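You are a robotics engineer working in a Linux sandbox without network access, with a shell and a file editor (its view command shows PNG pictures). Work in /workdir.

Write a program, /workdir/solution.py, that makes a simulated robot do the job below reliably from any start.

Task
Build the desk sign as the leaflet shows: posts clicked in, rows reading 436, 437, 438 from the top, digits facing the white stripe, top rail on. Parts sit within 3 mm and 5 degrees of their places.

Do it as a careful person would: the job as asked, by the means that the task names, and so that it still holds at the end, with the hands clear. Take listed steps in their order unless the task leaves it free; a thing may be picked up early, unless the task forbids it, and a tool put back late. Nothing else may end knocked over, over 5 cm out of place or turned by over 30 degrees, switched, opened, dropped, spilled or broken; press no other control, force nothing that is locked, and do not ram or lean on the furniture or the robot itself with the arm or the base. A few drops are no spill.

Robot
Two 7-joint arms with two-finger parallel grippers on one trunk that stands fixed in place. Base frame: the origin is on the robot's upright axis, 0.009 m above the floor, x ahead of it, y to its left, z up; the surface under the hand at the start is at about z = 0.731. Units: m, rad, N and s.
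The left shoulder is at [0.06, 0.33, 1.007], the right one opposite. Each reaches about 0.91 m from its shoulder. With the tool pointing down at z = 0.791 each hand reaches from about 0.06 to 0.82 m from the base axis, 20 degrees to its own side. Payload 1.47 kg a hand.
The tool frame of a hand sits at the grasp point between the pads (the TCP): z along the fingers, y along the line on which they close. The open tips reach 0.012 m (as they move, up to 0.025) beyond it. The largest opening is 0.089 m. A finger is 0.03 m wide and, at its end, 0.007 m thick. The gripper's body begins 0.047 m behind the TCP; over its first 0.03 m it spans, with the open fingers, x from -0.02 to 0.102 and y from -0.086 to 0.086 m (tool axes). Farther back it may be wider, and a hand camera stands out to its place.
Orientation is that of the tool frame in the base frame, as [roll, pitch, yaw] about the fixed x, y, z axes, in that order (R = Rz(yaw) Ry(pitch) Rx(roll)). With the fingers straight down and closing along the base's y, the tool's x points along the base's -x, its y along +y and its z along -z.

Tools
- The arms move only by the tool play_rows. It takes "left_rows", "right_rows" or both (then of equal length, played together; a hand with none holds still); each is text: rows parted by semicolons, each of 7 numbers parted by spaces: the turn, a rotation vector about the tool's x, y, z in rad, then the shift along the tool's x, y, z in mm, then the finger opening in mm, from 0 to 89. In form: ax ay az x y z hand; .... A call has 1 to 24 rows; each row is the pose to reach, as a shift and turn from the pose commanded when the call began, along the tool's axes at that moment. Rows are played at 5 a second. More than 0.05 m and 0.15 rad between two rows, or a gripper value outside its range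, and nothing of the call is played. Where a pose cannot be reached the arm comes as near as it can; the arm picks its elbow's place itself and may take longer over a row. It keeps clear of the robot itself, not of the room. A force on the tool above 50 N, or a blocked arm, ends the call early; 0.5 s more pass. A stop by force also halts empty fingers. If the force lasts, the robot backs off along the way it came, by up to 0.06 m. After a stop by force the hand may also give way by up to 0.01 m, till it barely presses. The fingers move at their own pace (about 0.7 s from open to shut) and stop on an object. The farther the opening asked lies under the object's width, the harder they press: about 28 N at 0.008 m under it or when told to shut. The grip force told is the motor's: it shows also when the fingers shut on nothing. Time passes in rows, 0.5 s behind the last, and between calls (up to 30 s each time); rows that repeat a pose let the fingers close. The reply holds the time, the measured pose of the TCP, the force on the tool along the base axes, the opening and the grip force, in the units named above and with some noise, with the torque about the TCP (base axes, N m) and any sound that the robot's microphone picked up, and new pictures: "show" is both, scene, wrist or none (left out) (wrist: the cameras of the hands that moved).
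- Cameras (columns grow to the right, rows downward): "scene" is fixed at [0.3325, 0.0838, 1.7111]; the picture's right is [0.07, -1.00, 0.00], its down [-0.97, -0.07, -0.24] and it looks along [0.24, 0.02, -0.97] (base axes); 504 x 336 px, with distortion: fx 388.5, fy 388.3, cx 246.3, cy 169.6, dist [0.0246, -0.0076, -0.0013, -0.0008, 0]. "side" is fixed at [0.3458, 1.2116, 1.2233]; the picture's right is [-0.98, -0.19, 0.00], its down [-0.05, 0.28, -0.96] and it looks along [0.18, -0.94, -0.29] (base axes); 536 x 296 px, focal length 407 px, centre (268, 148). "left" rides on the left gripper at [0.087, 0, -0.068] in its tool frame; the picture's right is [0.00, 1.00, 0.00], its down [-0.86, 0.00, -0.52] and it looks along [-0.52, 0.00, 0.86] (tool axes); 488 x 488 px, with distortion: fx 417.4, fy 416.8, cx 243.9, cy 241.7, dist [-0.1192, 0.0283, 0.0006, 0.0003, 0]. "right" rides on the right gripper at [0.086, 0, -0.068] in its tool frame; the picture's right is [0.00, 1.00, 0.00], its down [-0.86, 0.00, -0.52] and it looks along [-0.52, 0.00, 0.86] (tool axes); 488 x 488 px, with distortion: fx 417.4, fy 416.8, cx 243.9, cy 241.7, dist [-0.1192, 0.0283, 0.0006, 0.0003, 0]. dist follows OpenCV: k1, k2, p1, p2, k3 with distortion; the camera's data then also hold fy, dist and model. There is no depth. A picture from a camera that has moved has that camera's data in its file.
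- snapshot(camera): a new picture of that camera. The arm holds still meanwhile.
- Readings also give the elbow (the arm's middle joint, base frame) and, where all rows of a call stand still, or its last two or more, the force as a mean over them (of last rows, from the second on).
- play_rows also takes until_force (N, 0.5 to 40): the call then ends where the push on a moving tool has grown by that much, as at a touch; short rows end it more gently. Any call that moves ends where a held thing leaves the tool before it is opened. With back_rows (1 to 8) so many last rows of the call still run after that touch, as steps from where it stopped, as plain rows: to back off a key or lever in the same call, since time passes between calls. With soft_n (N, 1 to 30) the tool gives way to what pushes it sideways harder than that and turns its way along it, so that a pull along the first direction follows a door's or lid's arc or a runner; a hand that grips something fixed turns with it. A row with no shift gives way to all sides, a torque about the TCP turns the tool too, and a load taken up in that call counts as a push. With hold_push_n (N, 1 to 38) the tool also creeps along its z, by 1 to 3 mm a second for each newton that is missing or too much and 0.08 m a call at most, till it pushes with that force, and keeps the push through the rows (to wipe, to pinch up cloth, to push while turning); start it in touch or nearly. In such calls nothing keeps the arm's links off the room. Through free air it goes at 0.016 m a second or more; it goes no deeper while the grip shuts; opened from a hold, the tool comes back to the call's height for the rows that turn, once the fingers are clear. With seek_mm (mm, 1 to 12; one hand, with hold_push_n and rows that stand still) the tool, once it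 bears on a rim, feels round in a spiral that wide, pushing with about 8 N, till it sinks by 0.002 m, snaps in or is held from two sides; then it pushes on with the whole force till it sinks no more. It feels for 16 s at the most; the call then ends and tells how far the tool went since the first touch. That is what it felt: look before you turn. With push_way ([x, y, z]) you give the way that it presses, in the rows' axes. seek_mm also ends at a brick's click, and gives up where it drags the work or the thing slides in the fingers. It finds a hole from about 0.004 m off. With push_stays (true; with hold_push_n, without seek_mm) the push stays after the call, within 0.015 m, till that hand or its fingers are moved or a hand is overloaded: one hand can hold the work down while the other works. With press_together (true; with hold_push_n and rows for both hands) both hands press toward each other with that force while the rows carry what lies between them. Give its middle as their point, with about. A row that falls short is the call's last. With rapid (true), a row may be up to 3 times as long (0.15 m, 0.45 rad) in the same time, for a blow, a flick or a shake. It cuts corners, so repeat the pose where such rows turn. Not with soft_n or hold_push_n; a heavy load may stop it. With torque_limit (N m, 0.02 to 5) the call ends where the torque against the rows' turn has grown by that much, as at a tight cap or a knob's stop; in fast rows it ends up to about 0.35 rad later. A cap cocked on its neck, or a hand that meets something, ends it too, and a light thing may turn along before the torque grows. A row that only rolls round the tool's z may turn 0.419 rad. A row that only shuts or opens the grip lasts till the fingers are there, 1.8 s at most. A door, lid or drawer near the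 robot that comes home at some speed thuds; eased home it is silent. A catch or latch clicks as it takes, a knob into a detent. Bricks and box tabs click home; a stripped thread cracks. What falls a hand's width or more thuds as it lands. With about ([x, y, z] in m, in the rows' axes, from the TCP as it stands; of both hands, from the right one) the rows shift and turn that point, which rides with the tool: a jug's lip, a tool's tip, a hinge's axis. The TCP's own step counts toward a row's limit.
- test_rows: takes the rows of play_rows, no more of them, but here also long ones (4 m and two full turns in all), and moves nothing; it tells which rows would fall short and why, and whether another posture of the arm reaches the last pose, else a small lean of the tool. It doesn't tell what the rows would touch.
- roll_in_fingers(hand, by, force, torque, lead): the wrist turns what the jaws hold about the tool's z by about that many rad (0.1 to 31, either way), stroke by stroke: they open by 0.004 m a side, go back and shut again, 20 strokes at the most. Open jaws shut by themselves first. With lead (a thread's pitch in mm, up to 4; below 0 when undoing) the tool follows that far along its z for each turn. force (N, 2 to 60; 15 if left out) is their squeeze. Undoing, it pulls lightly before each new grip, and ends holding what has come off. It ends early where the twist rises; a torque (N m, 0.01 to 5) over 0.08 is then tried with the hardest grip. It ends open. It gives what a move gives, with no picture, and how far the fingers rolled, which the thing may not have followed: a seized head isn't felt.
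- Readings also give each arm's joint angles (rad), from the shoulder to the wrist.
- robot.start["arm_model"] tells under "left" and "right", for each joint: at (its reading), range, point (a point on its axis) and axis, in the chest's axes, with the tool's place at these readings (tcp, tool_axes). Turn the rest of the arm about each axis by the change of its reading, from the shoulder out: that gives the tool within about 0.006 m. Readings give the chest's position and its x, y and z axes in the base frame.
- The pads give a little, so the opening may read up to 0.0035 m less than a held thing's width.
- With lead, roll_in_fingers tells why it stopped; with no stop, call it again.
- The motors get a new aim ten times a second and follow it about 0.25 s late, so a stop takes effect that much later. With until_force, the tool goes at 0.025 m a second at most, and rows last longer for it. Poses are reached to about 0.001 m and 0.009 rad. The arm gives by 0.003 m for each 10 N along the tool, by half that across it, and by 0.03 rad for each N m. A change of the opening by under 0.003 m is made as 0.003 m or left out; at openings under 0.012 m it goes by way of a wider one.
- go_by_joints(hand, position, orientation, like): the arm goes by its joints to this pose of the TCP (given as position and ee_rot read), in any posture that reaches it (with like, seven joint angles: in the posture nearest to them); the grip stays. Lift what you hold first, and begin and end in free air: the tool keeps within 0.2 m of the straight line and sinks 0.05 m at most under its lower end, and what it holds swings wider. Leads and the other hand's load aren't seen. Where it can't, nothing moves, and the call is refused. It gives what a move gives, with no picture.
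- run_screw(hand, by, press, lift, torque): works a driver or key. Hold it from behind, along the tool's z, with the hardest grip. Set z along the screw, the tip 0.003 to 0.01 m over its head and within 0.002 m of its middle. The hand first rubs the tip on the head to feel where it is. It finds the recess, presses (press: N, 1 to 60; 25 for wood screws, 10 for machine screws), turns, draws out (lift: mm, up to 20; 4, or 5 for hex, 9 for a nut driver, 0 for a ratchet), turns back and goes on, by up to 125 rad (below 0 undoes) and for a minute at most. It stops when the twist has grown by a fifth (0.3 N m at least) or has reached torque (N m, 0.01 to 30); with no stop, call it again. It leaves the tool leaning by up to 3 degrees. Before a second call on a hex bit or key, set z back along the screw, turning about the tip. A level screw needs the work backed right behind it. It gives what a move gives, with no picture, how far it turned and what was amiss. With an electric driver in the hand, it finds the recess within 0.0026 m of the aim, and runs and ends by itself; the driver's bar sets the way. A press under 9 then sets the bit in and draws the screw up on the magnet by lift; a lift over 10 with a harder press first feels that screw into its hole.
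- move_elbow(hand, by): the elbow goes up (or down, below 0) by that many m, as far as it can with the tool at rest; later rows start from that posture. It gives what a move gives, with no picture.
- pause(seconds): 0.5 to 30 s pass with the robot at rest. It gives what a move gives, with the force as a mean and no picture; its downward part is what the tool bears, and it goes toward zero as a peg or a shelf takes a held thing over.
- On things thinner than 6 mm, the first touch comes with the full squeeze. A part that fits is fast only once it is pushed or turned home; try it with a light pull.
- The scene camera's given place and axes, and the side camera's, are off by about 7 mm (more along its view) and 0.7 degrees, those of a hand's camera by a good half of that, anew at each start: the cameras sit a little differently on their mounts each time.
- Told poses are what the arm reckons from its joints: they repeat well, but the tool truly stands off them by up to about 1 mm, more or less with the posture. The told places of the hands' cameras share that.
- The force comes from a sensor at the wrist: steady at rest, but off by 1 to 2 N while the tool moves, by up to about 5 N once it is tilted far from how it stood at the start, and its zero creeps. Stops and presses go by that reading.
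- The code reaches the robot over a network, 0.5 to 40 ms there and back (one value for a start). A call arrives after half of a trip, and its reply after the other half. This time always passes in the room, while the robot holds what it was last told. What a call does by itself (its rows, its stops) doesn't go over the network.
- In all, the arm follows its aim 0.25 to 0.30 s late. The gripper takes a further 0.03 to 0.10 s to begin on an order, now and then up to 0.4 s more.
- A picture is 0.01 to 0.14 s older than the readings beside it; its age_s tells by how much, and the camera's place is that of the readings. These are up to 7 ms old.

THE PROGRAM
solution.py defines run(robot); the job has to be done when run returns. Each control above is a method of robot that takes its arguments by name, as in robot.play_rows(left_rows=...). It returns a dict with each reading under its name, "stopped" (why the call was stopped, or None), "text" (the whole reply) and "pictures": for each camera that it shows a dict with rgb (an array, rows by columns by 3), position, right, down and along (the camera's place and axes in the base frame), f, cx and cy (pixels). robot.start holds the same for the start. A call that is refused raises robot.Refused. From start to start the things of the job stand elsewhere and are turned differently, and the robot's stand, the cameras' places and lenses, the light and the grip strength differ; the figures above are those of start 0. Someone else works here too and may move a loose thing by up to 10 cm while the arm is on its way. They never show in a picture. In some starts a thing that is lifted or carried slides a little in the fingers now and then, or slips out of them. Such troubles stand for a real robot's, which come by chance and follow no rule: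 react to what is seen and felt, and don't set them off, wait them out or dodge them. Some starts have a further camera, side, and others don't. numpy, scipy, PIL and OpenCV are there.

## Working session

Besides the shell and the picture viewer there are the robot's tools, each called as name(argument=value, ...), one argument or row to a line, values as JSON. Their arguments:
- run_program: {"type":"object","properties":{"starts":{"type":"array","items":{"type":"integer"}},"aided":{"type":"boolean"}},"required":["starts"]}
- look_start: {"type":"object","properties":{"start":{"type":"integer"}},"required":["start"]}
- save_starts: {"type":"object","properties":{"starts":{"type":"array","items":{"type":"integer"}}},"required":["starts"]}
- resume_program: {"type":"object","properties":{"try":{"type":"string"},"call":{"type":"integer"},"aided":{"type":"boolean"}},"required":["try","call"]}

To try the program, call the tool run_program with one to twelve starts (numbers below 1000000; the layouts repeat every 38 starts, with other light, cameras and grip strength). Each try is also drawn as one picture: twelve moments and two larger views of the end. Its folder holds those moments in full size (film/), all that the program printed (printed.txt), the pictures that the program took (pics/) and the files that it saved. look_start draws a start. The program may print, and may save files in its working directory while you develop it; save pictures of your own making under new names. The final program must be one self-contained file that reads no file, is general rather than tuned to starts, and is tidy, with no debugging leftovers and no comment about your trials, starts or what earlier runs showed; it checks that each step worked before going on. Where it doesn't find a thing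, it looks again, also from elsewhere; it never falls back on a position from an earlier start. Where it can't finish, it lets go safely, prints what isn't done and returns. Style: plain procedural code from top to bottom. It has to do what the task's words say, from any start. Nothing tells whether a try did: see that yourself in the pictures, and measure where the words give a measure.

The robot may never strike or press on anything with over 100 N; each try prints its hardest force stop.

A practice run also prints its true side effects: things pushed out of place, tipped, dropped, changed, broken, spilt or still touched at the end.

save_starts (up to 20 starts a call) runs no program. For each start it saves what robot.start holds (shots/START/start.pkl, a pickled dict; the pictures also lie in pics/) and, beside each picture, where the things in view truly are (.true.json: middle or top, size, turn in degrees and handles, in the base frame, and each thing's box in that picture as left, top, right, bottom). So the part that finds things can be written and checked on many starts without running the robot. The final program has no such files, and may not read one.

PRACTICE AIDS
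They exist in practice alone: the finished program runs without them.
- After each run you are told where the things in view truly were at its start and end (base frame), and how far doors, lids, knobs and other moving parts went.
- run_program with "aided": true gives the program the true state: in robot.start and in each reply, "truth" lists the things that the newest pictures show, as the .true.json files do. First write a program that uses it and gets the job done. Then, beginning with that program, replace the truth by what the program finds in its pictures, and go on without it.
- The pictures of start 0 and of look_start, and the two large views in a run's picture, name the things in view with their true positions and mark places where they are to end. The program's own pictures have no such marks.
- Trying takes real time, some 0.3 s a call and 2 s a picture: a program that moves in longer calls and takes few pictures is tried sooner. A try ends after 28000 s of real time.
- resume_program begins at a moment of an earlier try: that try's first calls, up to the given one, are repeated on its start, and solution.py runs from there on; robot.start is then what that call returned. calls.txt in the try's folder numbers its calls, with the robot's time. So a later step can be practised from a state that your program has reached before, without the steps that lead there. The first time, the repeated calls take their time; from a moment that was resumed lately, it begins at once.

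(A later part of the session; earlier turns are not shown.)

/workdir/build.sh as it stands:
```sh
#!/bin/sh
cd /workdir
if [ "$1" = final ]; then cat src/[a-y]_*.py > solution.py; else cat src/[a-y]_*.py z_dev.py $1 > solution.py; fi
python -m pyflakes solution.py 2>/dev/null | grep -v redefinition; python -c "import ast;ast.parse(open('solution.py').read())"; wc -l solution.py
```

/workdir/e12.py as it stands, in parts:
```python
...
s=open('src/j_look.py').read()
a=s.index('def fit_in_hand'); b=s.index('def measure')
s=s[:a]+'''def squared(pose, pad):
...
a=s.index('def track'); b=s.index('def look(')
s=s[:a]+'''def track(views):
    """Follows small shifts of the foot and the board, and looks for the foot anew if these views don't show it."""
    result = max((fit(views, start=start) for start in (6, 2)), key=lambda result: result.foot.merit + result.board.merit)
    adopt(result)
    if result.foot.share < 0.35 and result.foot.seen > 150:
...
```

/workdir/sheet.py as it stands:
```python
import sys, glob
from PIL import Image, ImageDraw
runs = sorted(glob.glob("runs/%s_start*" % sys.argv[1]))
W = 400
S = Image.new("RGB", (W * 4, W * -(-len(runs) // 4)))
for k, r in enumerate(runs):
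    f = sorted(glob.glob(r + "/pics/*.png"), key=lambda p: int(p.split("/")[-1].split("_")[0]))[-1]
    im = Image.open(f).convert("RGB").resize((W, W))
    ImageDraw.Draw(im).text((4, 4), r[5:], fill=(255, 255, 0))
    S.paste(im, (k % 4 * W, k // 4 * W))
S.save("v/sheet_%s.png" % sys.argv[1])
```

run_program(
  starts=[64,65,66,67,68,69,70,71,72,73,74,75],
)

```text
start 64: the program ran to its end; ended at 1016 s after 436 calls; force stops 0; side effects: none; picture: runs/033_start64/film.png
truly, at the start (base frame, m): number four tile middle [0.527, 0.258, 0.767], turned -84.0 degrees; number three tile middle [0.597, 0.327, 0.767], turned -84.0 degrees; number eight tile middle [0.573, -0.163, 0.767], turned -84.0 degrees; number four tile middle [0.611, 0.205, 0.767], turned -84.0 degrees; number three tile middle [0.566, -0.102, 0.767], turned -84.0 degrees; number seven tile middle [0.649, -0.155, 0.767], turned -84.0 degrees; number four tile middle [0.656, -0.216, 0.767], turned -84.0 degrees; number three tile middle [0.534, 0.197, 0.767], turned -84.0 degrees; number six tile middle [0.604, 0.266, 0.767], turned -84.0 degrees; sign top rail middle [0.537, -0.014, 0.755], turned 173.0 degrees; grooved post middle [0.678, 0.301, 0.823], turned -84.0 degrees; grooved post middle [0.685, 0.237, 0.823], turned -84.0 degrees; grooved post middle [0.722, -0.11, 0.823], turned -84.0 degrees; grooved post middle [0.729, -0.173, 0.823], turned -84.0 degrees; number five tile middle [0.643, -0.094, 0.767], turned -84.0 degrees; filler cap middle [0.581, -0.359, 0.745], turned 96.0 degrees
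truly, at the end (base frame, m): number four tile middle [0.68, 0.114, 0.833], turned -84.0 degrees; number three tile middle [0.685, 0.062, 0.876], turned -84.0 degrees; number eight tile middle [0.691, 0.009, 0.791], turned -84.0 degrees; number four tile middle [0.679, 0.114, 0.791], turned -84.0 degrees; number three tile middle [0.685, 0.062, 0.791], turned -84.0 degrees; number seven tile middle [0.691, 0.01, 0.833], turned -84.0 degrees; number four tile middle [0.679, 0.115, 0.876], turned -84.0 degrees; number three tile middle [0.684, 0.061, 0.833], turned -84.0 degrees; number six tile middle [0.691, 0.01, 0.876], turned -84.0 degrees; sign top rail middle [0.685, 0.062, 0.906], turned 96.0 degrees; grooved post middle [0.676, 0.141, 0.831], turned -84.0 degrees; grooved post middle [0.682, 0.088, 0.831], turned -85.0 degrees; grooved post middle [0.688, 0.035, 0.831], turned -84.0 degrees; grooved post middle [0.693, -0.017, 0.831], turned -84.0 degrees; purple cutting middle [0.57, -0.441, 0.793], turned 176.0 degrees; number two tile middle [0.521, 0.319, 0.767], turned -84.0 degrees
The sign is built.

start 65: the program ran to its end; ended at 963 s after 442 calls; force stops 0; side effects: none; picture: runs/033_start65/film.png
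truly, at the start (base frame, m): number four tile middle [0.569, 0.222, 0.774], turned -95.0 degrees; number three tile middle [0.645, 0.273, 0.774], turned -95.0 degrees; number eight tile middle [0.535, -0.173, 0.774], turned -95.0 degrees; number four tile middle [0.636, 0.158, 0.774], turned -95.0 degrees; number three tile middle [0.54, -0.116, 0.774], turned -95.0 degrees; number seven tile middle [0.607, -0.18, 0.774], turned -95.0 degrees; number four tile middle [0.603, -0.237, 0.774], turned -95.0 degrees; number three tile middle [0.564, 0.164, 0.774], turned -95.0 degrees; number six tile middle [0.641, 0.215, 0.774], turned -95.0 degrees; sign top rail middle [0.542, -0.002, 0.762], turned -176.0 degrees; grooved post middle [0.715, 0.234, 0.826], turned -95.0 degrees; grooved post middle [0.71, 0.175, 0.826], turned -95.0 degrees; grooved post middle [0.682, -0.151, 0.826], turned -95.0 degrees; grooved post middle [0.677, -0.21, 0.826], turned -95.0 degrees; number two tile middle [0.573, 0.279, 0.774], turned -95.0 degrees; sign parts board middle [0.619, 0.018, 0.757], turned -95.0 degrees
truly, at the end (base frame, m): number four tile middle [0.683, 0.062, 0.836], turned -95.0 degrees; number three tile middle [0.678, 0.014, 0.875], turned -95.0 degrees; number eight tile middle [0.675, -0.036, 0.796], turned -95.0 degrees; number four tile middle [0.682, 0.063, 0.796], turned -95.0 degrees; number three tile middle [0.679, 0.013, 0.836], turned -95.0 degrees; number seven tile middle [0.675, -0.036, 0.836], turned -95.0 degrees; number four tile middle [0.682, 0.062, 0.875], turned -94.0 degrees; number three tile middle [0.678, 0.013, 0.796], turned -95.0 degrees; number six tile middle [0.674, -0.036, 0.875], turned -95.0 degrees; sign top rail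 middle [0.678, 0.014, 0.904], turned -95.0 degrees; grooved post middle [0.685, 0.087, 0.833], turned -95.0 degrees; grooved post middle [0.681, 0.038, 0.833], turned -96.0 degrees; grooved post middle [0.676, -0.011, 0.833], turned -94.0 degrees; grooved post middle [0.672, -0.061, 0.833], turned -94.0 degrees; purple cutting middle [0.482, -0.459, 0.798], turned 165.0 degrees; green cutting middle [0.546, -0.465, 0.798], turned 85.0 degrees
The sign is built.

start 66: the program ran to its end; ended at 1109 s after 471 calls; force stops 0; side effects: none; picture: runs/033_start66/film.png
truly, at the start (base frame, m): number four tile middle [0.533, 0.247, 0.773], turned -90.0 degrees; number three tile middle [0.608, 0.307, 0.773], turned -90.0 degrees; number eight tile middle [0.534, -0.166, 0.773], turned -90.0 degrees; number four tile middle [0.608, 0.187, 0.773], turned -90.0 degrees; number three tile middle [0.534, -0.106, 0.773], turned -90.0 degrees; number seven tile middle [0.609, -0.166, 0.773], turned -90.0 degrees; number four tile middle [0.609, -0.226, 0.773], turned -90.0 degrees; number three tile middle [0.533, 0.187, 0.773], turned -90.0 degrees; number six tile middle [0.608, 0.247, 0.773], turned -90.0 degrees; sign top rail middle [0.504, 0.063, 0.76], turned -125.0 degrees; grooved post middle [0.683, 0.273, 0.827], turned -90.0 degrees; grooved post middle [0.684, 0.211, 0.827], turned -90.0 degrees; grooved post middle [0.684, -0.13, 0.827], turned -90.0 degrees; grooved post middle [0.685, -0.192, 0.827], turned -90.0 degrees; number two tile middle [0.533, 0.307, 0.773], turned -90.0 degrees; number five tile middle [0.609, -0.106, 0.773], turned -90.0 degrees
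truly, at the end (base frame, m): number four tile middle [0.666, 0.093, 0.837], turned -90.0 degrees; number three tile middle [0.665, 0.041, 0.878], turned -90.0 degrees; number eight tile middle [0.666, -0.011, 0.796], turned -90.0 degrees; number four tile middle [0.665, 0.093, 0.796], turned -90.0 degrees; number three tile middle [0.666, 0.041, 0.837], turned -90.0 degrees; number seven tile middle [0.665, -0.01, 0.837], turned -90.0 degrees; number four tile middle [0.665, 0.092, 0.878], turned -90.0 degrees; number three tile middle [0.665, 0.041, 0.796], turned -90.0 degrees; number six tile middle [0.665, -0.01, 0.878], turned -90.0 degrees; sign top rail middle [0.666, 0.041, 0.908], turned 90.0 degrees; grooved post middle [0.665, 0.118, 0.834], turned -90.0 degrees; grooved post middle [0.666, 0.067, 0.834], turned -90.0 degrees; grooved post middle [0.666, 0.015, 0.834], turned -90.0 degrees; grooved post middle [0.666, -0.037, 0.834], turned -89.0 degrees; purple cutting middle [0.505, -0.447, 0.797], turned 170.0 degrees; green cutting middle [0.571, -0.447, 0.797], turned 90.0 degrees
the 7 of 437: it slipped out of the fingers
taking the right hand clear: the right hand was stopped on its way
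The sign is built.

start 67: the program ran to its end; ended at 951 s after 441 calls; force stops 0; side effects: none; picture: runs/033_start67/film.png
truly, at the start (base frame, m): number four tile middle [0.549, 0.381, 0.764], turned -85.0 degrees; number three tile middle [0.612, 0.441, 0.764], turned -85.0 degrees; number eight tile middle [0.581, 0.012, 0.764], turned -85.0 degrees; number four tile middle [0.621, 0.333, 0.764], turned -85.0 degrees; number three tile middle [0.576, 0.066, 0.764], turned -85.0 degrees; number seven tile middle [0.648, 0.018, 0.764], turned -85.0 degrees; number four tile middle [0.653, -0.036, 0.764], turned -85.0 degrees; number three tile middle [0.554, 0.328, 0.764], turned -85.0 degrees; number six tile middle [0.617, 0.387, 0.764], turned -85.0 degrees; sign top rail middle [0.524, 0.202, 0.752], turned -29.0 degrees; grooved post middle [0.682, 0.416, 0.812], turned -85.0 degrees; grooved post middle [0.687, 0.36, 0.812], turned -85.0 degrees; grooved post middle [0.713, 0.056, 0.812], turned -85.0 degrees; grooved post middle [0.717, 0.001, 0.812], turned -85.0 degrees; number two tile middle [0.545, 0.435, 0.764], turned -85.0 degrees; filler cap middle [0.577, -0.211, 0.744], turned 95.0 degrees
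truly, at the end (base frame, m): number four tile middle [0.679, 0.253, 0.821], turned -85.0 degrees; number three tile middle [0.683, 0.207, 0.858], turned -85.0 degrees; number eight tile middle [0.687, 0.161, 0.784], turned -85.0 degrees; number four tile middle [0.679, 0.253, 0.784], turned -85.0 degrees; number three tile middle [0.683, 0.206, 0.821], turned -85.0 degrees; number seven tile middle [0.687, 0.161, 0.821], turned -86.0 degrees; number four tile middle [0.679, 0.253, 0.858], turned -85.0 degrees; number three tile middle [0.683, 0.207, 0.784], turned -85.0 degrees; number six tile middle [0.687, 0.16, 0.858], turned -85.0 degrees; sign top rail middle [0.683, 0.207, 0.885], turned -85.0 degrees; grooved post middle [0.677, 0.276, 0.819], turned -85.0 degrees; grooved post middle [0.681, 0.23, 0.819], turned -85.0 degrees; grooved post middle [0.685, 0.184, 0.819], turned -85.0 degrees; grooved post middle [0.689, 0.138, 0.819], turned -85.0 degrees; number two tile middle [0.545, 0.435, 0.764], turned -85.0 degrees; purple cutting middle [0.574, -0.292, 0.788], turned 175.0 degrees
The sign is built.

start 68: the program ran to its end; ended at 1013 s after 454 calls; force stops 0; side effects: none; picture: runs/033_start68/film.png
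truly, at the start (base frame, m): number four tile middle [0.562, 0.289, 0.762], turned -86.0 degrees; number three tile middle [0.628, 0.349, 0.762], turned -86.0 degrees; number eight tile middle [0.588, -0.092, 0.762], turned -86.0 degrees; number four tile middle [0.635, 0.239, 0.762], turned -86.0 degrees; number three tile middle [0.584, -0.037, 0.762], turned -86.0 degrees; number seven tile middle [0.657, -0.087, 0.762], turned -86.0 degrees; number four tile middle [0.661, -0.143, 0.762], turned -86.0 degrees; number three tile middle [0.566, 0.234, 0.762], turned -86.0 degrees; number six tile middle [0.631, 0.294, 0.762], turned -86.0 degrees; sign top rail middle [0.619, -0.073, 0.751], turned -87.0 degrees; grooved post middle [0.699, 0.323, 0.813], turned -86.0 degrees; grooved post middle [0.703, 0.265, 0.813], turned -86.0 degrees; grooved post middle [0.724, -0.049, 0.813], turned -86.0 degrees; grooved post middle [0.728, -0.106, 0.813], turned -86.0 degrees; number two tile middle [0.558, 0.345, 0.762], turned -86.0 degrees; number five tile middle [0.653, -0.032, 0.762], turned -86.0 degrees
truly, at the end (base frame, m): number four tile middle [0.694, 0.154, 0.822], turned -86.0 degrees; number three tile middle [0.697, 0.106, 0.86], turned -86.0 degrees; number eight tile middle [0.7, 0.059, 0.784], turned -86.0 degrees; number four tile middle [0.694, 0.154, 0.784], turned -86.0 degrees; number three tile middle [0.697, 0.107, 0.784], turned -86.0 degrees; number seven tile middle [0.7, 0.059, 0.822], turned -86.0 degrees; number four tile middle [0.694, 0.155, 0.86], turned -87.0 degrees; number three tile middle [0.697, 0.107, 0.822], turned -86.0 degrees; number six tile middle [0.701, 0.06, 0.86], turned -86.0 degrees; sign top rail middle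 [0.697, 0.107, 0.888], turned -86.0 degrees; grooved post middle [0.692, 0.178, 0.819], turned -86.0 degrees; grooved post middle [0.695, 0.131, 0.819], turned -86.0 degrees; grooved post middle [0.699, 0.083, 0.819], turned -86.0 degrees; grooved post middle [0.702, 0.035, 0.819], turned -86.0 degrees; purple cutting middle [0.58, -0.39, 0.785], turned 174.0 degrees; number two tile middle [0.558, 0.345, 0.762], turned -86.0 degrees
The sign is built.

start 69: the program ran to its end; ended at 893 s after 427 calls; force stops 0; side effects: none; picture: runs/033_start69/film.png
truly, at the start (base frame, m): number four tile middle [0.536, 0.337, 0.774], turned -89.0 degrees; number three tile middle [0.61, 0.397, 0.774], turned -89.0 degrees; number eight tile middle [0.542, -0.071, 0.774], turned -89.0 degrees; number four tile middle [0.612, 0.279, 0.774], turned -89.0 degrees; number three tile middle [0.541, -0.012, 0.774], turned -89.0 degrees; number seven tile middle [0.616, -0.07, 0.774], turned -89.0 degrees; number four tile middle [0.617, -0.129, 0.774], turned -89.0 degrees; number three tile middle [0.537, 0.278, 0.774], turned -89.0 degrees; number six tile middle [0.611, 0.338, 0.774], turned -89.0 degrees; sign top rail middle [0.499, 0.008, 0.759], turned -95.0 degrees; grooved post middle [0.685, 0.364, 0.827], turned -89.0 degrees; grooved post middle [0.686, 0.303, 0.827], turned -89.0 degrees; grooved post middle [0.69, -0.033, 0.827], turned -89.0 degrees; grooved post middle [0.691, -0.095, 0.827], turned -89.0 degrees; number two tile middle [0.536, 0.396, 0.774], turned -89.0 degrees; filler cap middle [0.529, -0.275, 0.752], turned 91.0 degrees
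truly, at the end (base frame, m): number four tile middle [0.669, 0.186, 0.837], turned -89.0 degrees; number three tile middle [0.67, 0.134, 0.878], turned -89.0 degrees; number eight tile middle [0.67, 0.084, 0.796], turned -89.0 degrees; number four tile middle [0.669, 0.186, 0.796], turned -90.0 degrees; number three tile middle [0.67, 0.134, 0.796], turned -89.0 degrees; number seven tile middle [0.67, 0.084, 0.837], turned -89.0 degrees; number four tile middle [0.669, 0.186, 0.878], turned -89.0 degrees; number three tile middle [0.67, 0.135, 0.837], turned -89.0 degrees; number six tile middle [0.67, 0.084, 0.878], turned -89.0 degrees; sign top rail middle [0.67, 0.135, 0.907], turned -89.0 degrees; grooved post middle [0.669, 0.211, 0.834], turned -89.0 degrees; grooved post middle [0.669, 0.16, 0.834], turned -89.0 degrees; grooved post middle [0.67, 0.109, 0.834], turned -89.0 degrees; grooved post middle [0.671, 0.058, 0.834], turned -89.0 degrees; purple cutting middle [0.512, -0.355, 0.8], turned 171.0 degrees; number two tile middle [0.536, 0.396, 0.774], turned -89.0 degrees
The sign is built.

start 70: the program ran to its end; ended at 1244 s after 521 calls; force stops 0; side effects: none; picture: runs/033_start70/film.png
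truly, at the start (base frame, m): number four tile middle [0.579, 0.177, 0.773], turned -89.0 degrees; number three tile middle [0.647, 0.233, 0.773], turned -89.0 degrees; number eight tile middle [0.587, -0.198, 0.773], turned -89.0 degrees; number four tile middle [0.649, 0.124, 0.773], turned -89.0 degrees; number three tile middle [0.586, -0.143, 0.773], turned -89.0 degrees; number seven tile middle [0.656, -0.196, 0.773], turned -89.0 degrees; number four tile middle [0.657, -0.251, 0.773], turned -89.0 degrees; number three tile middle [0.58, 0.123, 0.773], turned -89.0 degrees; number six tile middle [0.648, 0.179, 0.773], turned -89.0 degrees; sign top rail middle [0.616, -0.009, 0.762], turned -90.0 degrees; grooved post middle [0.716, 0.203, 0.822], turned -89.0 degrees; grooved post middle [0.717, 0.147, 0.822], turned -89.0 degrees; grooved post middle [0.723, -0.162, 0.822], turned -89.0 degrees; grooved post middle [0.725, -0.218, 0.822], turned -89.0 degrees; number five tile middle [0.655, -0.142, 0.773], turned -89.0 degrees; teal t-shirt middle [0.636, 0.786, 0.747], its own corners (two of the hem, then the upper outer ends) [[0.38, 0.598, 0.746], [0.372, 0.963, 0.747], [0.757, 1.063, 0.748], [0.769, 0.514, 0.748]], the middle of its top edge [0.86, 0.791, 0.746], 100% lying open
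truly, at the end (base frame, m): number four tile middle [0.703, 0.039, 0.831], turned -89.0 degrees; number three tile middle [0.704, -0.008, 0.869], turned -88.0 degrees; number eight tile middle [0.705, -0.055, 0.794], turned -89.0 degrees; number four tile middle [0.703, 0.039, 0.794], turned -89.0 degrees; number three tile middle [0.704, -0.008, 0.831], turned -89.0 degrees; number seven tile middle [0.705, -0.054, 0.831], turned -89.0 degrees; number four tile middle [0.703, 0.039, 0.869], turned -88.0 degrees; number three tile middle [0.704, -0.008, 0.794], turned -89.0 degrees; number six tile middle [0.705, -0.054, 0.869], turned -89.0 degrees; sign top rail middle [0.704, -0.008, 0.896], turned -89.0 degrees; grooved post middle [0.702, 0.062, 0.829], turned -89.0 degrees; grooved post middle [0.703, 0.016, 0.829], turned -88.0 degrees; grooved post middle [0.704, -0.031, 0.829], turned -89.0 degrees; grooved post middle [0.705, -0.078, 0.829], turned -89.0 degrees; purple cutting middle [0.551, -0.499, 0.803], turned 171.0 degrees; filler cap middle [0.571, -0.418, 0.754], turned 91.0 degrees
post 3: it has not gone home
the 3 of 437: it slipped out of the fingers
The sign is built.

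start 71: the program ran to its end; ended at 960 s after 448 calls; force stops 0; side effects: none; picture: runs/033_start71/film.png
truly, at the start (base frame, m): number four tile middle [0.493, 0.248, 0.763], turned -89.0 degrees; number three tile middle [0.565, 0.308, 0.763], turned -89.0 degrees; number eight tile middle [0.501, -0.154, 0.763], turned -89.0 degrees; number four tile middle [0.567, 0.191, 0.763], turned -89.0 degrees; number three tile middle [0.5, -0.096, 0.763], turned -89.0 degrees; number seven tile middle [0.574, -0.153, 0.763], turned -89.0 degrees; number four tile middle [0.575, -0.211, 0.763], turned -89.0 degrees; number three tile middle [0.494, 0.19, 0.763], turned -89.0 degrees; number six tile middle [0.566, 0.25, 0.763], turned -89.0 degrees; sign top rail middle [0.461, 0.103, 0.751], turned 170.0 degrees; grooved post middle [0.639, 0.276, 0.816], turned -89.0 degrees; grooved post middle [0.64, 0.216, 0.816], turned -89.0 degrees; grooved post middle [0.647, -0.116, 0.816], turned -89.0 degrees; grooved post middle [0.648, -0.177, 0.816], turned -89.0 degrees; number two tile middle [0.491, 0.306, 0.763], turned -89.0 degrees; number five tile middle [0.573, -0.095, 0.763], turned -89.0 degrees
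truly, at the end (base frame, m): number four tile middle [0.625, 0.099, 0.826], turned -89.0 degrees; number three tile middle [0.626, 0.05, 0.866], turned -89.0 degrees; number eight tile middle [0.627, -0.001, 0.786], turned -89.0 degrees; number four tile middle [0.624, 0.1, 0.786], turned -89.0 degrees; number three tile middle [0.625, 0.049, 0.826], turned -89.0 degrees; number seven tile middle [0.626, -0.001, 0.826], turned -89.0 degrees; number four tile middle [0.625, 0.1, 0.866], turned -89.0 degrees; number three tile middle [0.626, 0.05, 0.786], turned -89.0 degrees; number six tile middle [0.627, -0.001, 0.866], turned -89.0 degrees; sign top rail middle [0.625, 0.05, 0.895], turned 91.0 degrees; grooved post middle [0.624, 0.125, 0.823], turned -89.0 degrees; grooved post middle [0.625, 0.075, 0.823], turned -89.0 degrees; grooved post middle [0.626, 0.024, 0.823], turned -89.0 degrees; grooved post middle [0.627, -0.026, 0.823], turned -89.0 degrees; purple cutting middle [0.48, -0.441, 0.785], turned 171.0 degrees; green cutting middle [0.543, -0.44, 0.785], turned 91.0 degrees
The sign is built.

start 72: the program ran to its end; ended at 956 s after 436 calls; force stops 0; side effects: none; picture: runs/033_start72/film.png
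truly, at the start (base frame, m): number four tile middle [0.628, 0.228, 0.768], turned -97.0 degrees; number three tile middle [0.701, 0.273, 0.768], turned -97.0 degrees; number eight tile middle [0.583, -0.141, 0.768], turned -97.0 degrees; number four tile middle [0.689, 0.166, 0.768], turned -97.0 degrees; number three tile middle [0.59, -0.088, 0.768], turned -97.0 degrees; number seven tile middle [0.651, -0.149, 0.768], turned -97.0 degrees; number four tile middle [0.644, -0.203, 0.768], turned -97.0 degrees; number three tile middle [0.621, 0.174, 0.768], turned -97.0 degrees; number six tile middle [0.695, 0.22, 0.768], turned -97.0 degrees; sign top rail middle [0.606, 0.1, 0.756], turned -160.0 degrees; grooved post middle [0.765, 0.235, 0.816], turned -97.0 degrees; grooved post middle [0.758, 0.179, 0.816], turned -97.0 degrees; grooved post middle [0.722, -0.125, 0.816], turned -97.0 degrees; grooved post middle [0.715, -0.18, 0.816], turned -97.0 degrees; filler cap middle [0.535, -0.359, 0.748], turned 83.0 degrees; purple cutting middle [0.514, -0.437, 0.793], turned 163.0 degrees
truly, at the end (base frame, m): number four tile middle [0.73, 0.075, 0.825], turned -97.0 degrees; number three tile middle [0.723, 0.029, 0.862], turned -97.0 degrees; number eight tile middle [0.718, -0.017, 0.788], turned -97.0 degrees; number four tile middle [0.729, 0.075, 0.788], turned -97.0 degrees; number three tile middle [0.724, 0.029, 0.825], turned -97.0 degrees; number seven tile middle [0.718, -0.017, 0.825], turned -97.0 degrees; number four tile middle [0.729, 0.075, 0.862], turned -97.0 degrees; number three tile middle [0.724, 0.029, 0.788], turned -97.0 degrees; number six tile middle [0.719, -0.017, 0.862], turned -97.0 degrees; sign top rail middle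 [0.724, 0.029, 0.889], turned -97.0 degrees; grooved post middle [0.732, 0.098, 0.823], turned -97.0 degrees; grooved post middle [0.727, 0.052, 0.823], turned -97.0 degrees; grooved post middle [0.721, 0.006, 0.823], turned -97.0 degrees; grooved post middle [0.716, -0.04, 0.823], turned -97.0 degrees; purple cutting middle [0.514, -0.437, 0.793], turned 163.0 degrees; green cutting middle [0.578, -0.444, 0.793], turned 83.0 degrees
The sign is built.

start 73: the program ran to its end; ended at 1003 s after 454 calls; force stops 0; side effects: none; picture: runs/033_start73/film.png
truly, at the start (base frame, m): number four tile middle [0.605, 0.232, 0.772], turned -95.0 degrees; number three tile middle [0.677, 0.28, 0.772], turned -95.0 degrees; number eight tile middle [0.573, -0.138, 0.772], turned -95.0 degrees; number four tile middle [0.668, 0.173, 0.772], turned -95.0 degrees; number three tile middle [0.577, -0.084, 0.772], turned -95.0 degrees; number seven tile middle [0.64, -0.143, 0.772], turned -95.0 degrees; number four tile middle [0.635, -0.197, 0.772], turned -95.0 degrees; number three tile middle [0.6, 0.179, 0.772], turned -95.0 degrees; number six tile middle [0.673, 0.226, 0.772], turned -95.0 degrees; sign top rail middle [0.572, 0.063, 0.761], turned 33.0 degrees; grooved post middle [0.742, 0.244, 0.821], turned -95.0 degrees; grooved post middle [0.737, 0.188, 0.821], turned -95.0 degrees; grooved post middle [0.71, -0.117, 0.821], turned -95.0 degrees; grooved post middle [0.706, -0.172, 0.821], turned -95.0 degrees; number five tile middle [0.645, -0.09, 0.772], turned -95.0 degrees; filler cap middle [0.531, -0.357, 0.754], turned 85.0 degrees
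truly, at the end (base frame, m): number four tile middle [0.712, 0.084, 0.83], turned -95.0 degrees; number three tile middle [0.708, 0.037, 0.867], turned -95.0 degrees; number eight tile middle [0.703, -0.009, 0.793], turned -95.0 degrees; number four tile middle [0.712, 0.084, 0.793], turned -95.0 degrees; number three tile middle [0.707, 0.037, 0.793], turned -95.0 degrees; number seven tile middle [0.703, -0.009, 0.83], turned -95.0 degrees; number four tile middle [0.711, 0.084, 0.867], turned -95.0 degrees; number three tile middle [0.708, 0.037, 0.83], turned -95.0 degrees; number six tile middle [0.704, -0.009, 0.867], turned -95.0 degrees; sign top rail middle [0.708, 0.037, 0.894], turned 85.0 degrees; grooved post middle [0.714, 0.106, 0.828], turned -95.0 degrees; grooved post middle [0.71, 0.06, 0.828], turned -95.0 degrees; grooved post middle [0.705, 0.014, 0.828], turned -95.0 degrees; grooved post middle [0.701, -0.032, 0.828], turned -95.0 degrees; purple cutting middle [0.503, -0.434, 0.803], turned 165.0 degrees; green cutting middle [0.574, -0.441, 0.803], turned 85.0 degrees
The sign is built.

start 74: the program ran to its end; ended at 941 s after 433 calls; force stops 0; side effects: none; picture: runs/033_start74/film.png
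truly, at the start (base frame, m): number four tile middle [0.546, 0.22, 0.776], turned -89.0 degrees; number three tile middle [0.616, 0.278, 0.776], turned -89.0 degrees; number eight tile middle [0.551, -0.17, 0.776], turned -89.0 degrees; number four tile middle [0.618, 0.164, 0.776], turned -89.0 degrees; number three tile middle [0.55, -0.114, 0.776], turned -89.0 degrees; number seven tile middle [0.622, -0.169, 0.776], turned -89.0 degrees; number four tile middle [0.623, -0.226, 0.776], turned -89.0 degrees; number three tile middle [0.546, 0.163, 0.776], turned -89.0 degrees; number six tile middle [0.617, 0.221, 0.776], turned -89.0 degrees; sign top rail middle [0.542, 0.037, 0.764], turned 72.0 degrees; grooved post middle [0.688, 0.246, 0.827], turned -89.0 degrees; grooved post middle [0.689, 0.188, 0.827], turned -89.0 degrees; grooved post middle [0.693, -0.134, 0.827], turned -89.0 degrees; grooved post middle [0.693, -0.193, 0.827], turned -89.0 degrees; number five tile middle [0.621, -0.113, 0.776], turned -89.0 degrees; filler cap middle [0.535, -0.383, 0.755], turned 91.0 degrees
truly, at the end (base frame, m): number four tile middle [0.673, 0.076, 0.837], turned -89.0 degrees; number three tile middle [0.674, 0.026, 0.876], turned -89.0 degrees; number eight tile middle [0.674, -0.022, 0.798], turned -89.0 degrees; number four tile middle [0.673, 0.076, 0.798], turned -89.0 degrees; number three tile middle [0.673, 0.027, 0.837], turned -89.0 degrees; number seven tile middle [0.674, -0.022, 0.837], turned -89.0 degrees; number four tile middle [0.672, 0.075, 0.876], turned -90.0 degrees; number three tile middle [0.673, 0.026, 0.798], turned -89.0 degrees; number six tile middle [0.674, -0.022, 0.876], turned -89.0 degrees; sign top rail middle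 [0.673, 0.026, 0.904], turned -89.0 degrees; grooved post middle [0.672, 0.1, 0.834], turned -90.0 degrees; grooved post middle [0.673, 0.051, 0.834], turned -90.0 degrees; grooved post middle [0.674, 0.002, 0.834], turned -89.0 degrees; grooved post middle [0.674, -0.047, 0.834], turned -89.0 degrees; purple cutting middle [0.527, -0.463, 0.799], turned 171.0 degrees; filler cap middle [0.535, -0.383, 0.755], turned 91.0 degrees
The sign is built.

start 75: the program ran to its end; ended at 1123 s after 488 calls; force stops 0; side effects: none; picture: runs/033_start75/film.png
truly, at the start (base frame, m): number four tile middle [0.513, 0.245, 0.775], turned -85.0 degrees; number three tile middle [0.586, 0.314, 0.775], turned -85.0 degrees; number eight tile middle [0.55, -0.183, 0.775], turned -85.0 degrees; number four tile middle [0.597, 0.19, 0.775], turned -85.0 degrees; number three tile middle [0.545, -0.121, 0.775], turned -85.0 degrees; number seven tile middle [0.628, -0.177, 0.775], turned -85.0 degrees; number four tile middle [0.634, -0.239, 0.775], turned -85.0 degrees; number three tile middle [0.518, 0.183, 0.775], turned -85.0 degrees; number six tile middle [0.591, 0.252, 0.775], turned -85.0 degrees; sign top rail middle [0.535, -0.02, 0.762], turned -28.0 degrees; grooved post middle [0.667, 0.285, 0.831], turned -85.0 degrees; grooved post middle [0.673, 0.221, 0.831], turned -85.0 degrees; grooved post middle [0.703, -0.132, 0.831], turned -85.0 degrees; grooved post middle [0.709, -0.197, 0.831], turned -85.0 degrees; number two tile middle [0.508, 0.307, 0.775], turned -85.0 degrees; number five tile middle [0.623, -0.114, 0.775], turned -85.0 degrees
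truly, at the end (base frame, m): number four tile middle [0.665, 0.096, 0.841], turned -85.0 degrees; number three tile middle [0.669, 0.042, 0.884], turned -85.0 degrees; number eight tile middle [0.673, -0.011, 0.798], turned -85.0 degrees; number four tile middle [0.665, 0.096, 0.798], turned -85.0 degrees; number three tile middle [0.669, 0.043, 0.841], turned -85.0 degrees; number seven tile middle [0.673, -0.011, 0.841], turned -85.0 degrees; number four tile middle [0.665, 0.096, 0.884], turned -85.0 degrees; number three tile middle [0.669, 0.043, 0.798], turned -85.0 degrees; number six tile middle [0.674, -0.01, 0.884], turned -85.0 degrees; sign top rail middle [0.669, 0.042, 0.915], turned -85.0 degrees; grooved post middle [0.662, 0.123, 0.839], turned -85.0 degrees; grooved post middle [0.667, 0.07, 0.839], turned -85.0 degrees; grooved post middle [0.671, 0.016, 0.839], turned -85.0 degrees; grooved post middle [0.676, -0.038, 0.839], turned -84.0 degrees; purple cutting middle [0.542, -0.458, 0.8], turned 175.0 degrees; number two tile middle [0.508, 0.307, 0.775], turned -85.0 degrees
post 2: it is not where it was
The sign is built.
```

```bash
cd /workdir && python sheet.py 033; sed -n 40,75p runs/033_start75/calls.txt | tr '\n' ';'; ls runs/033_start75/pics/*.png | sed -n 14,32p | tr '\n' ' '; echo; sed -n 115,185p runs/033_start70/calls.txt | tr '\n' ';'
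```

```text
40 136.3 s snapshot;41 139.5 s play_rows;42 140.7 s go_by_joints;43 162.0 s play_rows;44 162.0 s snapshot;45 167.9 s play_rows;46 167.9 s snapshot;47 173.2 s play_rows;48 177.7 s play_rows;49 177.7 s snapshot;50 199.1 s play_rows;51 203.6 s play_rows;52 207.0 s play_rows;53 207.1 s snapshot;54 210.8 s play_rows;55 214.8 s play_rows;56 214.8 s snapshot;57 218.0 s play_rows;58 218.0 s snapshot;59 220.5 s play_rows;60 220.5 s snapshot;61 242.0 s play_rows;62 242.0 s snapshot;63 247.0 s play_rows;64 251.5 s play_rows;65 256.1 s play_rows;66 260.6 s play_rows;67 260.6 s snapshot;68 264.3 s play_rows;69 264.3 s snapshot;70 284.9 s play_rows;71 289.4 s play_rows;72 293.8 s go_by_joints;73 298.4 s play_rows;74 303.0 s play_rows;75 303.0 s snapshot;runs/033_start75/pics/043_right.png runs/033_start75/pics/047_right.png runs/033_start75/pics/054_right.png runs/033_start75/pics/057_right.png runs/033_start75/pics/062_right.png runs/033_start75/pics/064_right.png runs/033_start75/pics/068_right.png runs/033_start75/pics/073_left.png runs/033_start75/pics/077_left.png runs/033_start75/pics/079_left.png runs/033_start75/pics/081_left.png runs/033_start75/pics/084_left.png runs/033_start75/pics/090_left.png runs/033_start75/pics/092_left.png runs/033_start75/pics/100_left.png runs/033_start75/pics/108_right.png runs/033_start75/pics/109_left.png runs/033_start75/pics/112_right.png runs/033_start75/pics/113_left.png 
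115 320.6 s play_rows;116 321.9 s play_rows;117 323.8 s play_rows;118 324.6 s play_rows;119 325.7 s play_rows;120 331.0 s play_rows;121 335.5 s play_rows;122 341.2 s play_rows;123 341.2 s snapshot;124 343.9 s play_rows;125 346.0 s play_rows;126 346.9 s play_rows;127 348.7 s play_rows;128 350.4 s play_rows;129 351.2 s play_rows;130 356.1 s play_rows;131 359.4 s play_rows;132 359.4 s snapshot;133 359.5 s snapshot;134 363.3 s play_rows;135 363.3 s snapshot;136 363.4 s snapshot;137 367.7 s play_rows;138 369.1 s play_rows;139 372.2 s play_rows;140 372.3 s snapshot;141 372.3 s snapshot;142 376.5 s play_rows;143 377.2 s play_rows;144 380.4 s play_rows;145 381.2 s play_rows;146 382.6 s play_rows;147 384.4 s play_rows;148 385.7 s play_rows;149 387.0 s play_rows;150 388.3 s play_rows;151 389.7 s play_rows;152 390.5 s play_rows;153 391.8 s play_rows;154 393.0 s play_rows;155 394.5 s play_rows;156 395.6 s play_rows;157 396.9 s play_rows;158 398.2 s play_rows;159 399.4 s play_rows;160 400.1 s play_rows;161 401.4 s play_rows;162 402.6 s play_rows;163 404.3 s play_rows;164 405.7 s play_rows;165 406.9 s play_rows;166 408.3 s play_rows;167 409.6 s play_rows;168 411.0 s play_rows;169 412.5 s play_rows;170 413.8 s play_rows;171 415.3 s play_rows;172 416.1 s play_rows;173 417.5 s play_rows;174 419.0 s play_rows;175 420.9 s play_rows;176 421.6 s play_rows;177 422.8 s play_rows;178 427.3 s play_rows;179 431.0 s play_rows;180 435.0 s play_rows;181 435.1 s snapshot;182 440.0 s play_rows;183 444.6 s play_rows;184 449.1 s play_rows;185 453.7 s play_rows;
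```

View /workdir/v/sheet_033.png

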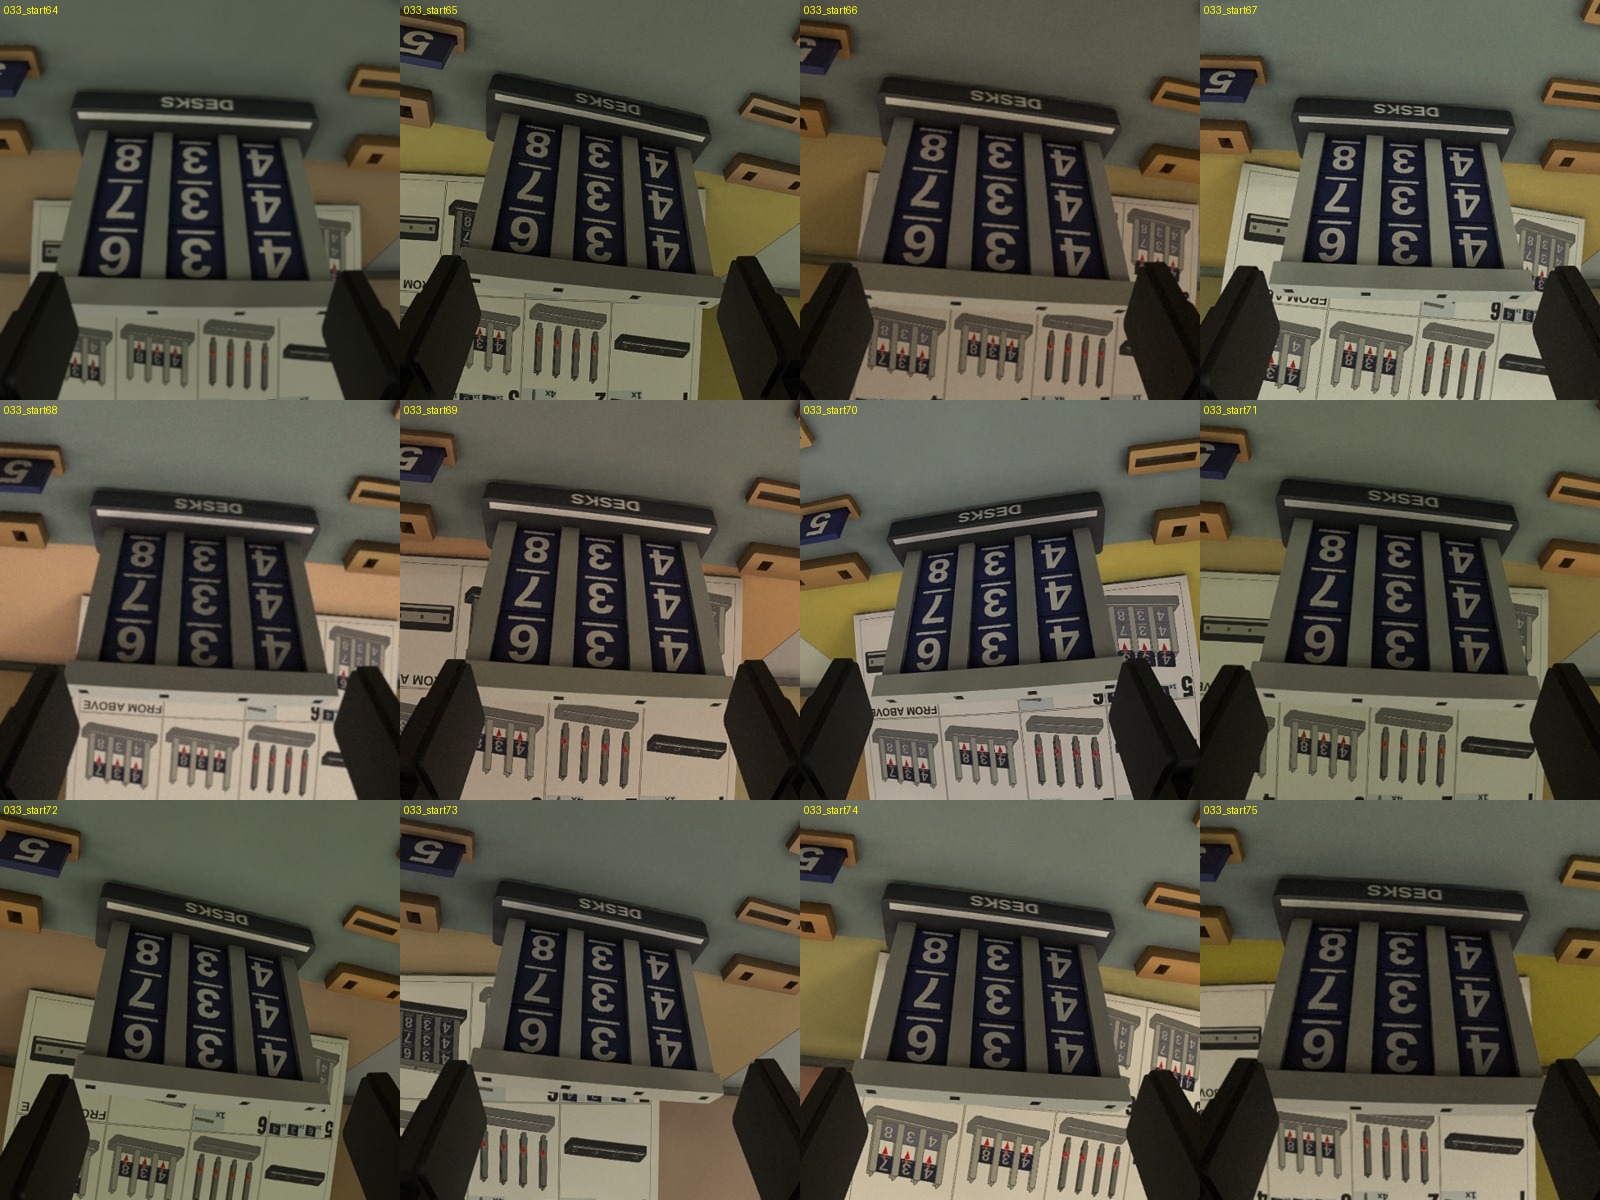

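```bash
cd /workdir && python - <<'EOF'
from PIL import Image
import json
fs = ["062_right", "068_right", "073_left", "100_left"]
S = Image.new("RGB", (488*2*1, 488*2))
for k,f in enumerate(fs):
    S.paste(Image.open("runs/033_start75/pics/%s.png"%f), (k%2*488, k//2*488))
S.resize((1300,1300)).save("v/a.png")
EOF
./build.sh
```

```text
2027 solution.py
```

View /workdir/v/a.png

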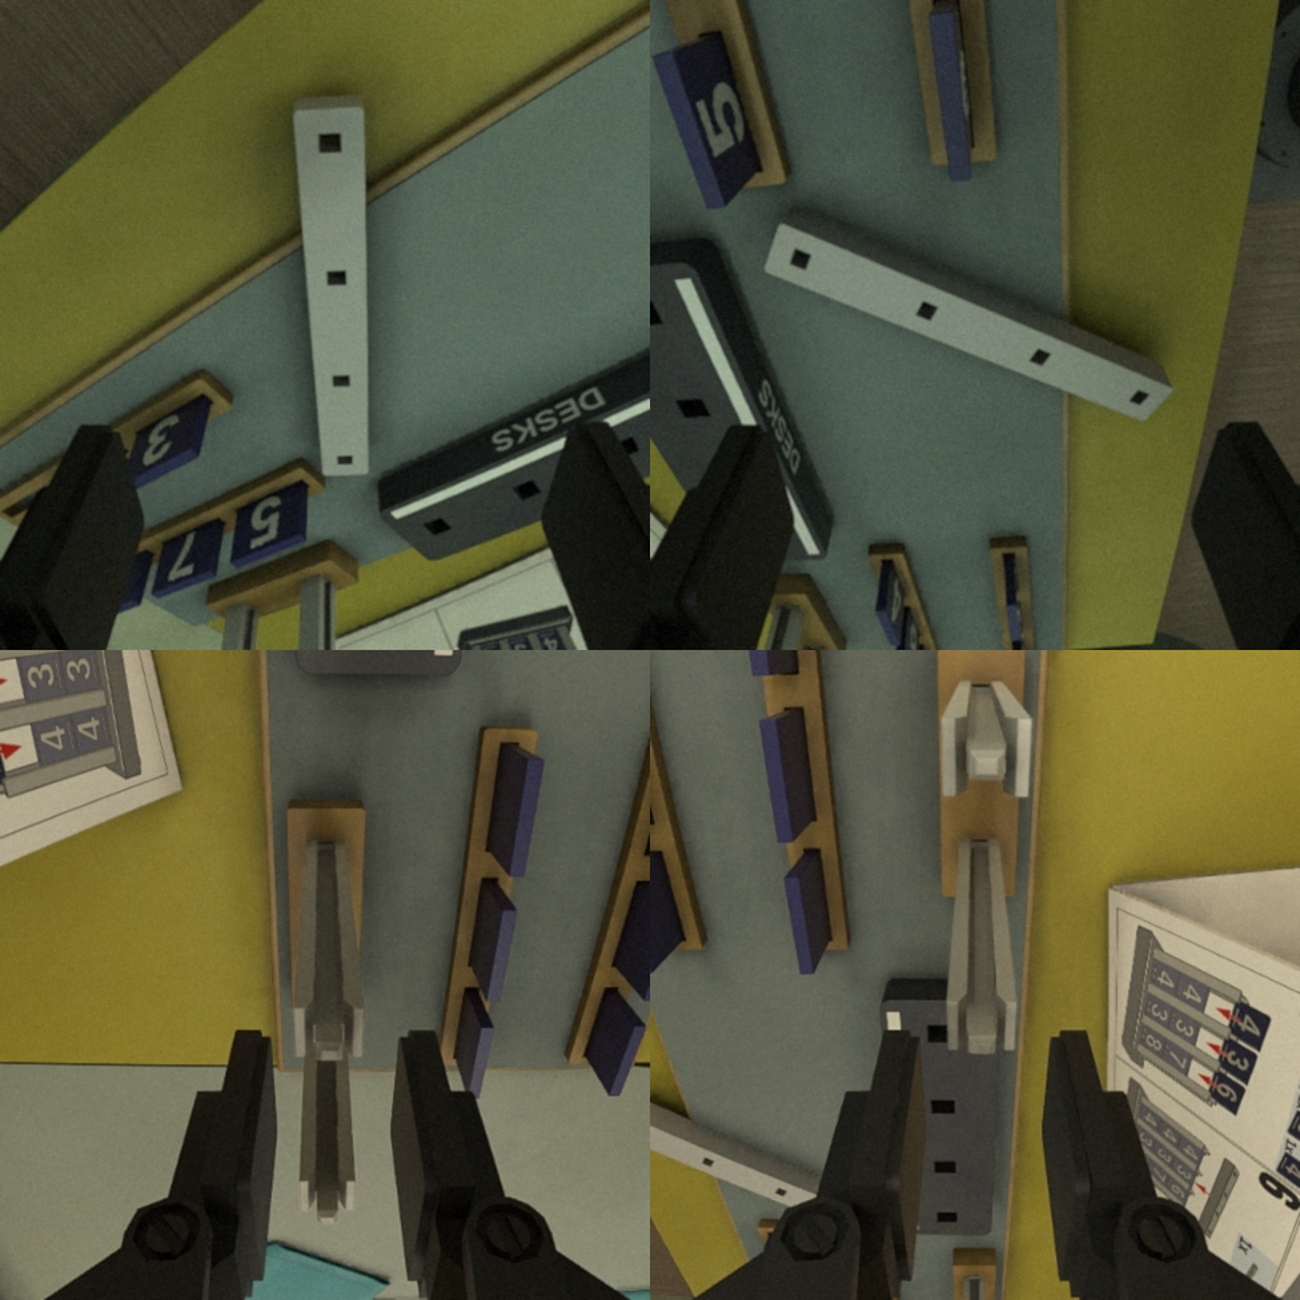

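```bash
cd /workdir && cat > z_posts.py <<'EOF'

_make_plan = make_plan
def make_plan(rail):
    return _make_plan(rail)[:4]
rail_shut_in = lambda plan: False
_find = find
def find(part, views=()):
    if part.kind != "rail": _find(part, views)
EOF
./build.sh z_posts.py
```

```text
2035 solution.py
```

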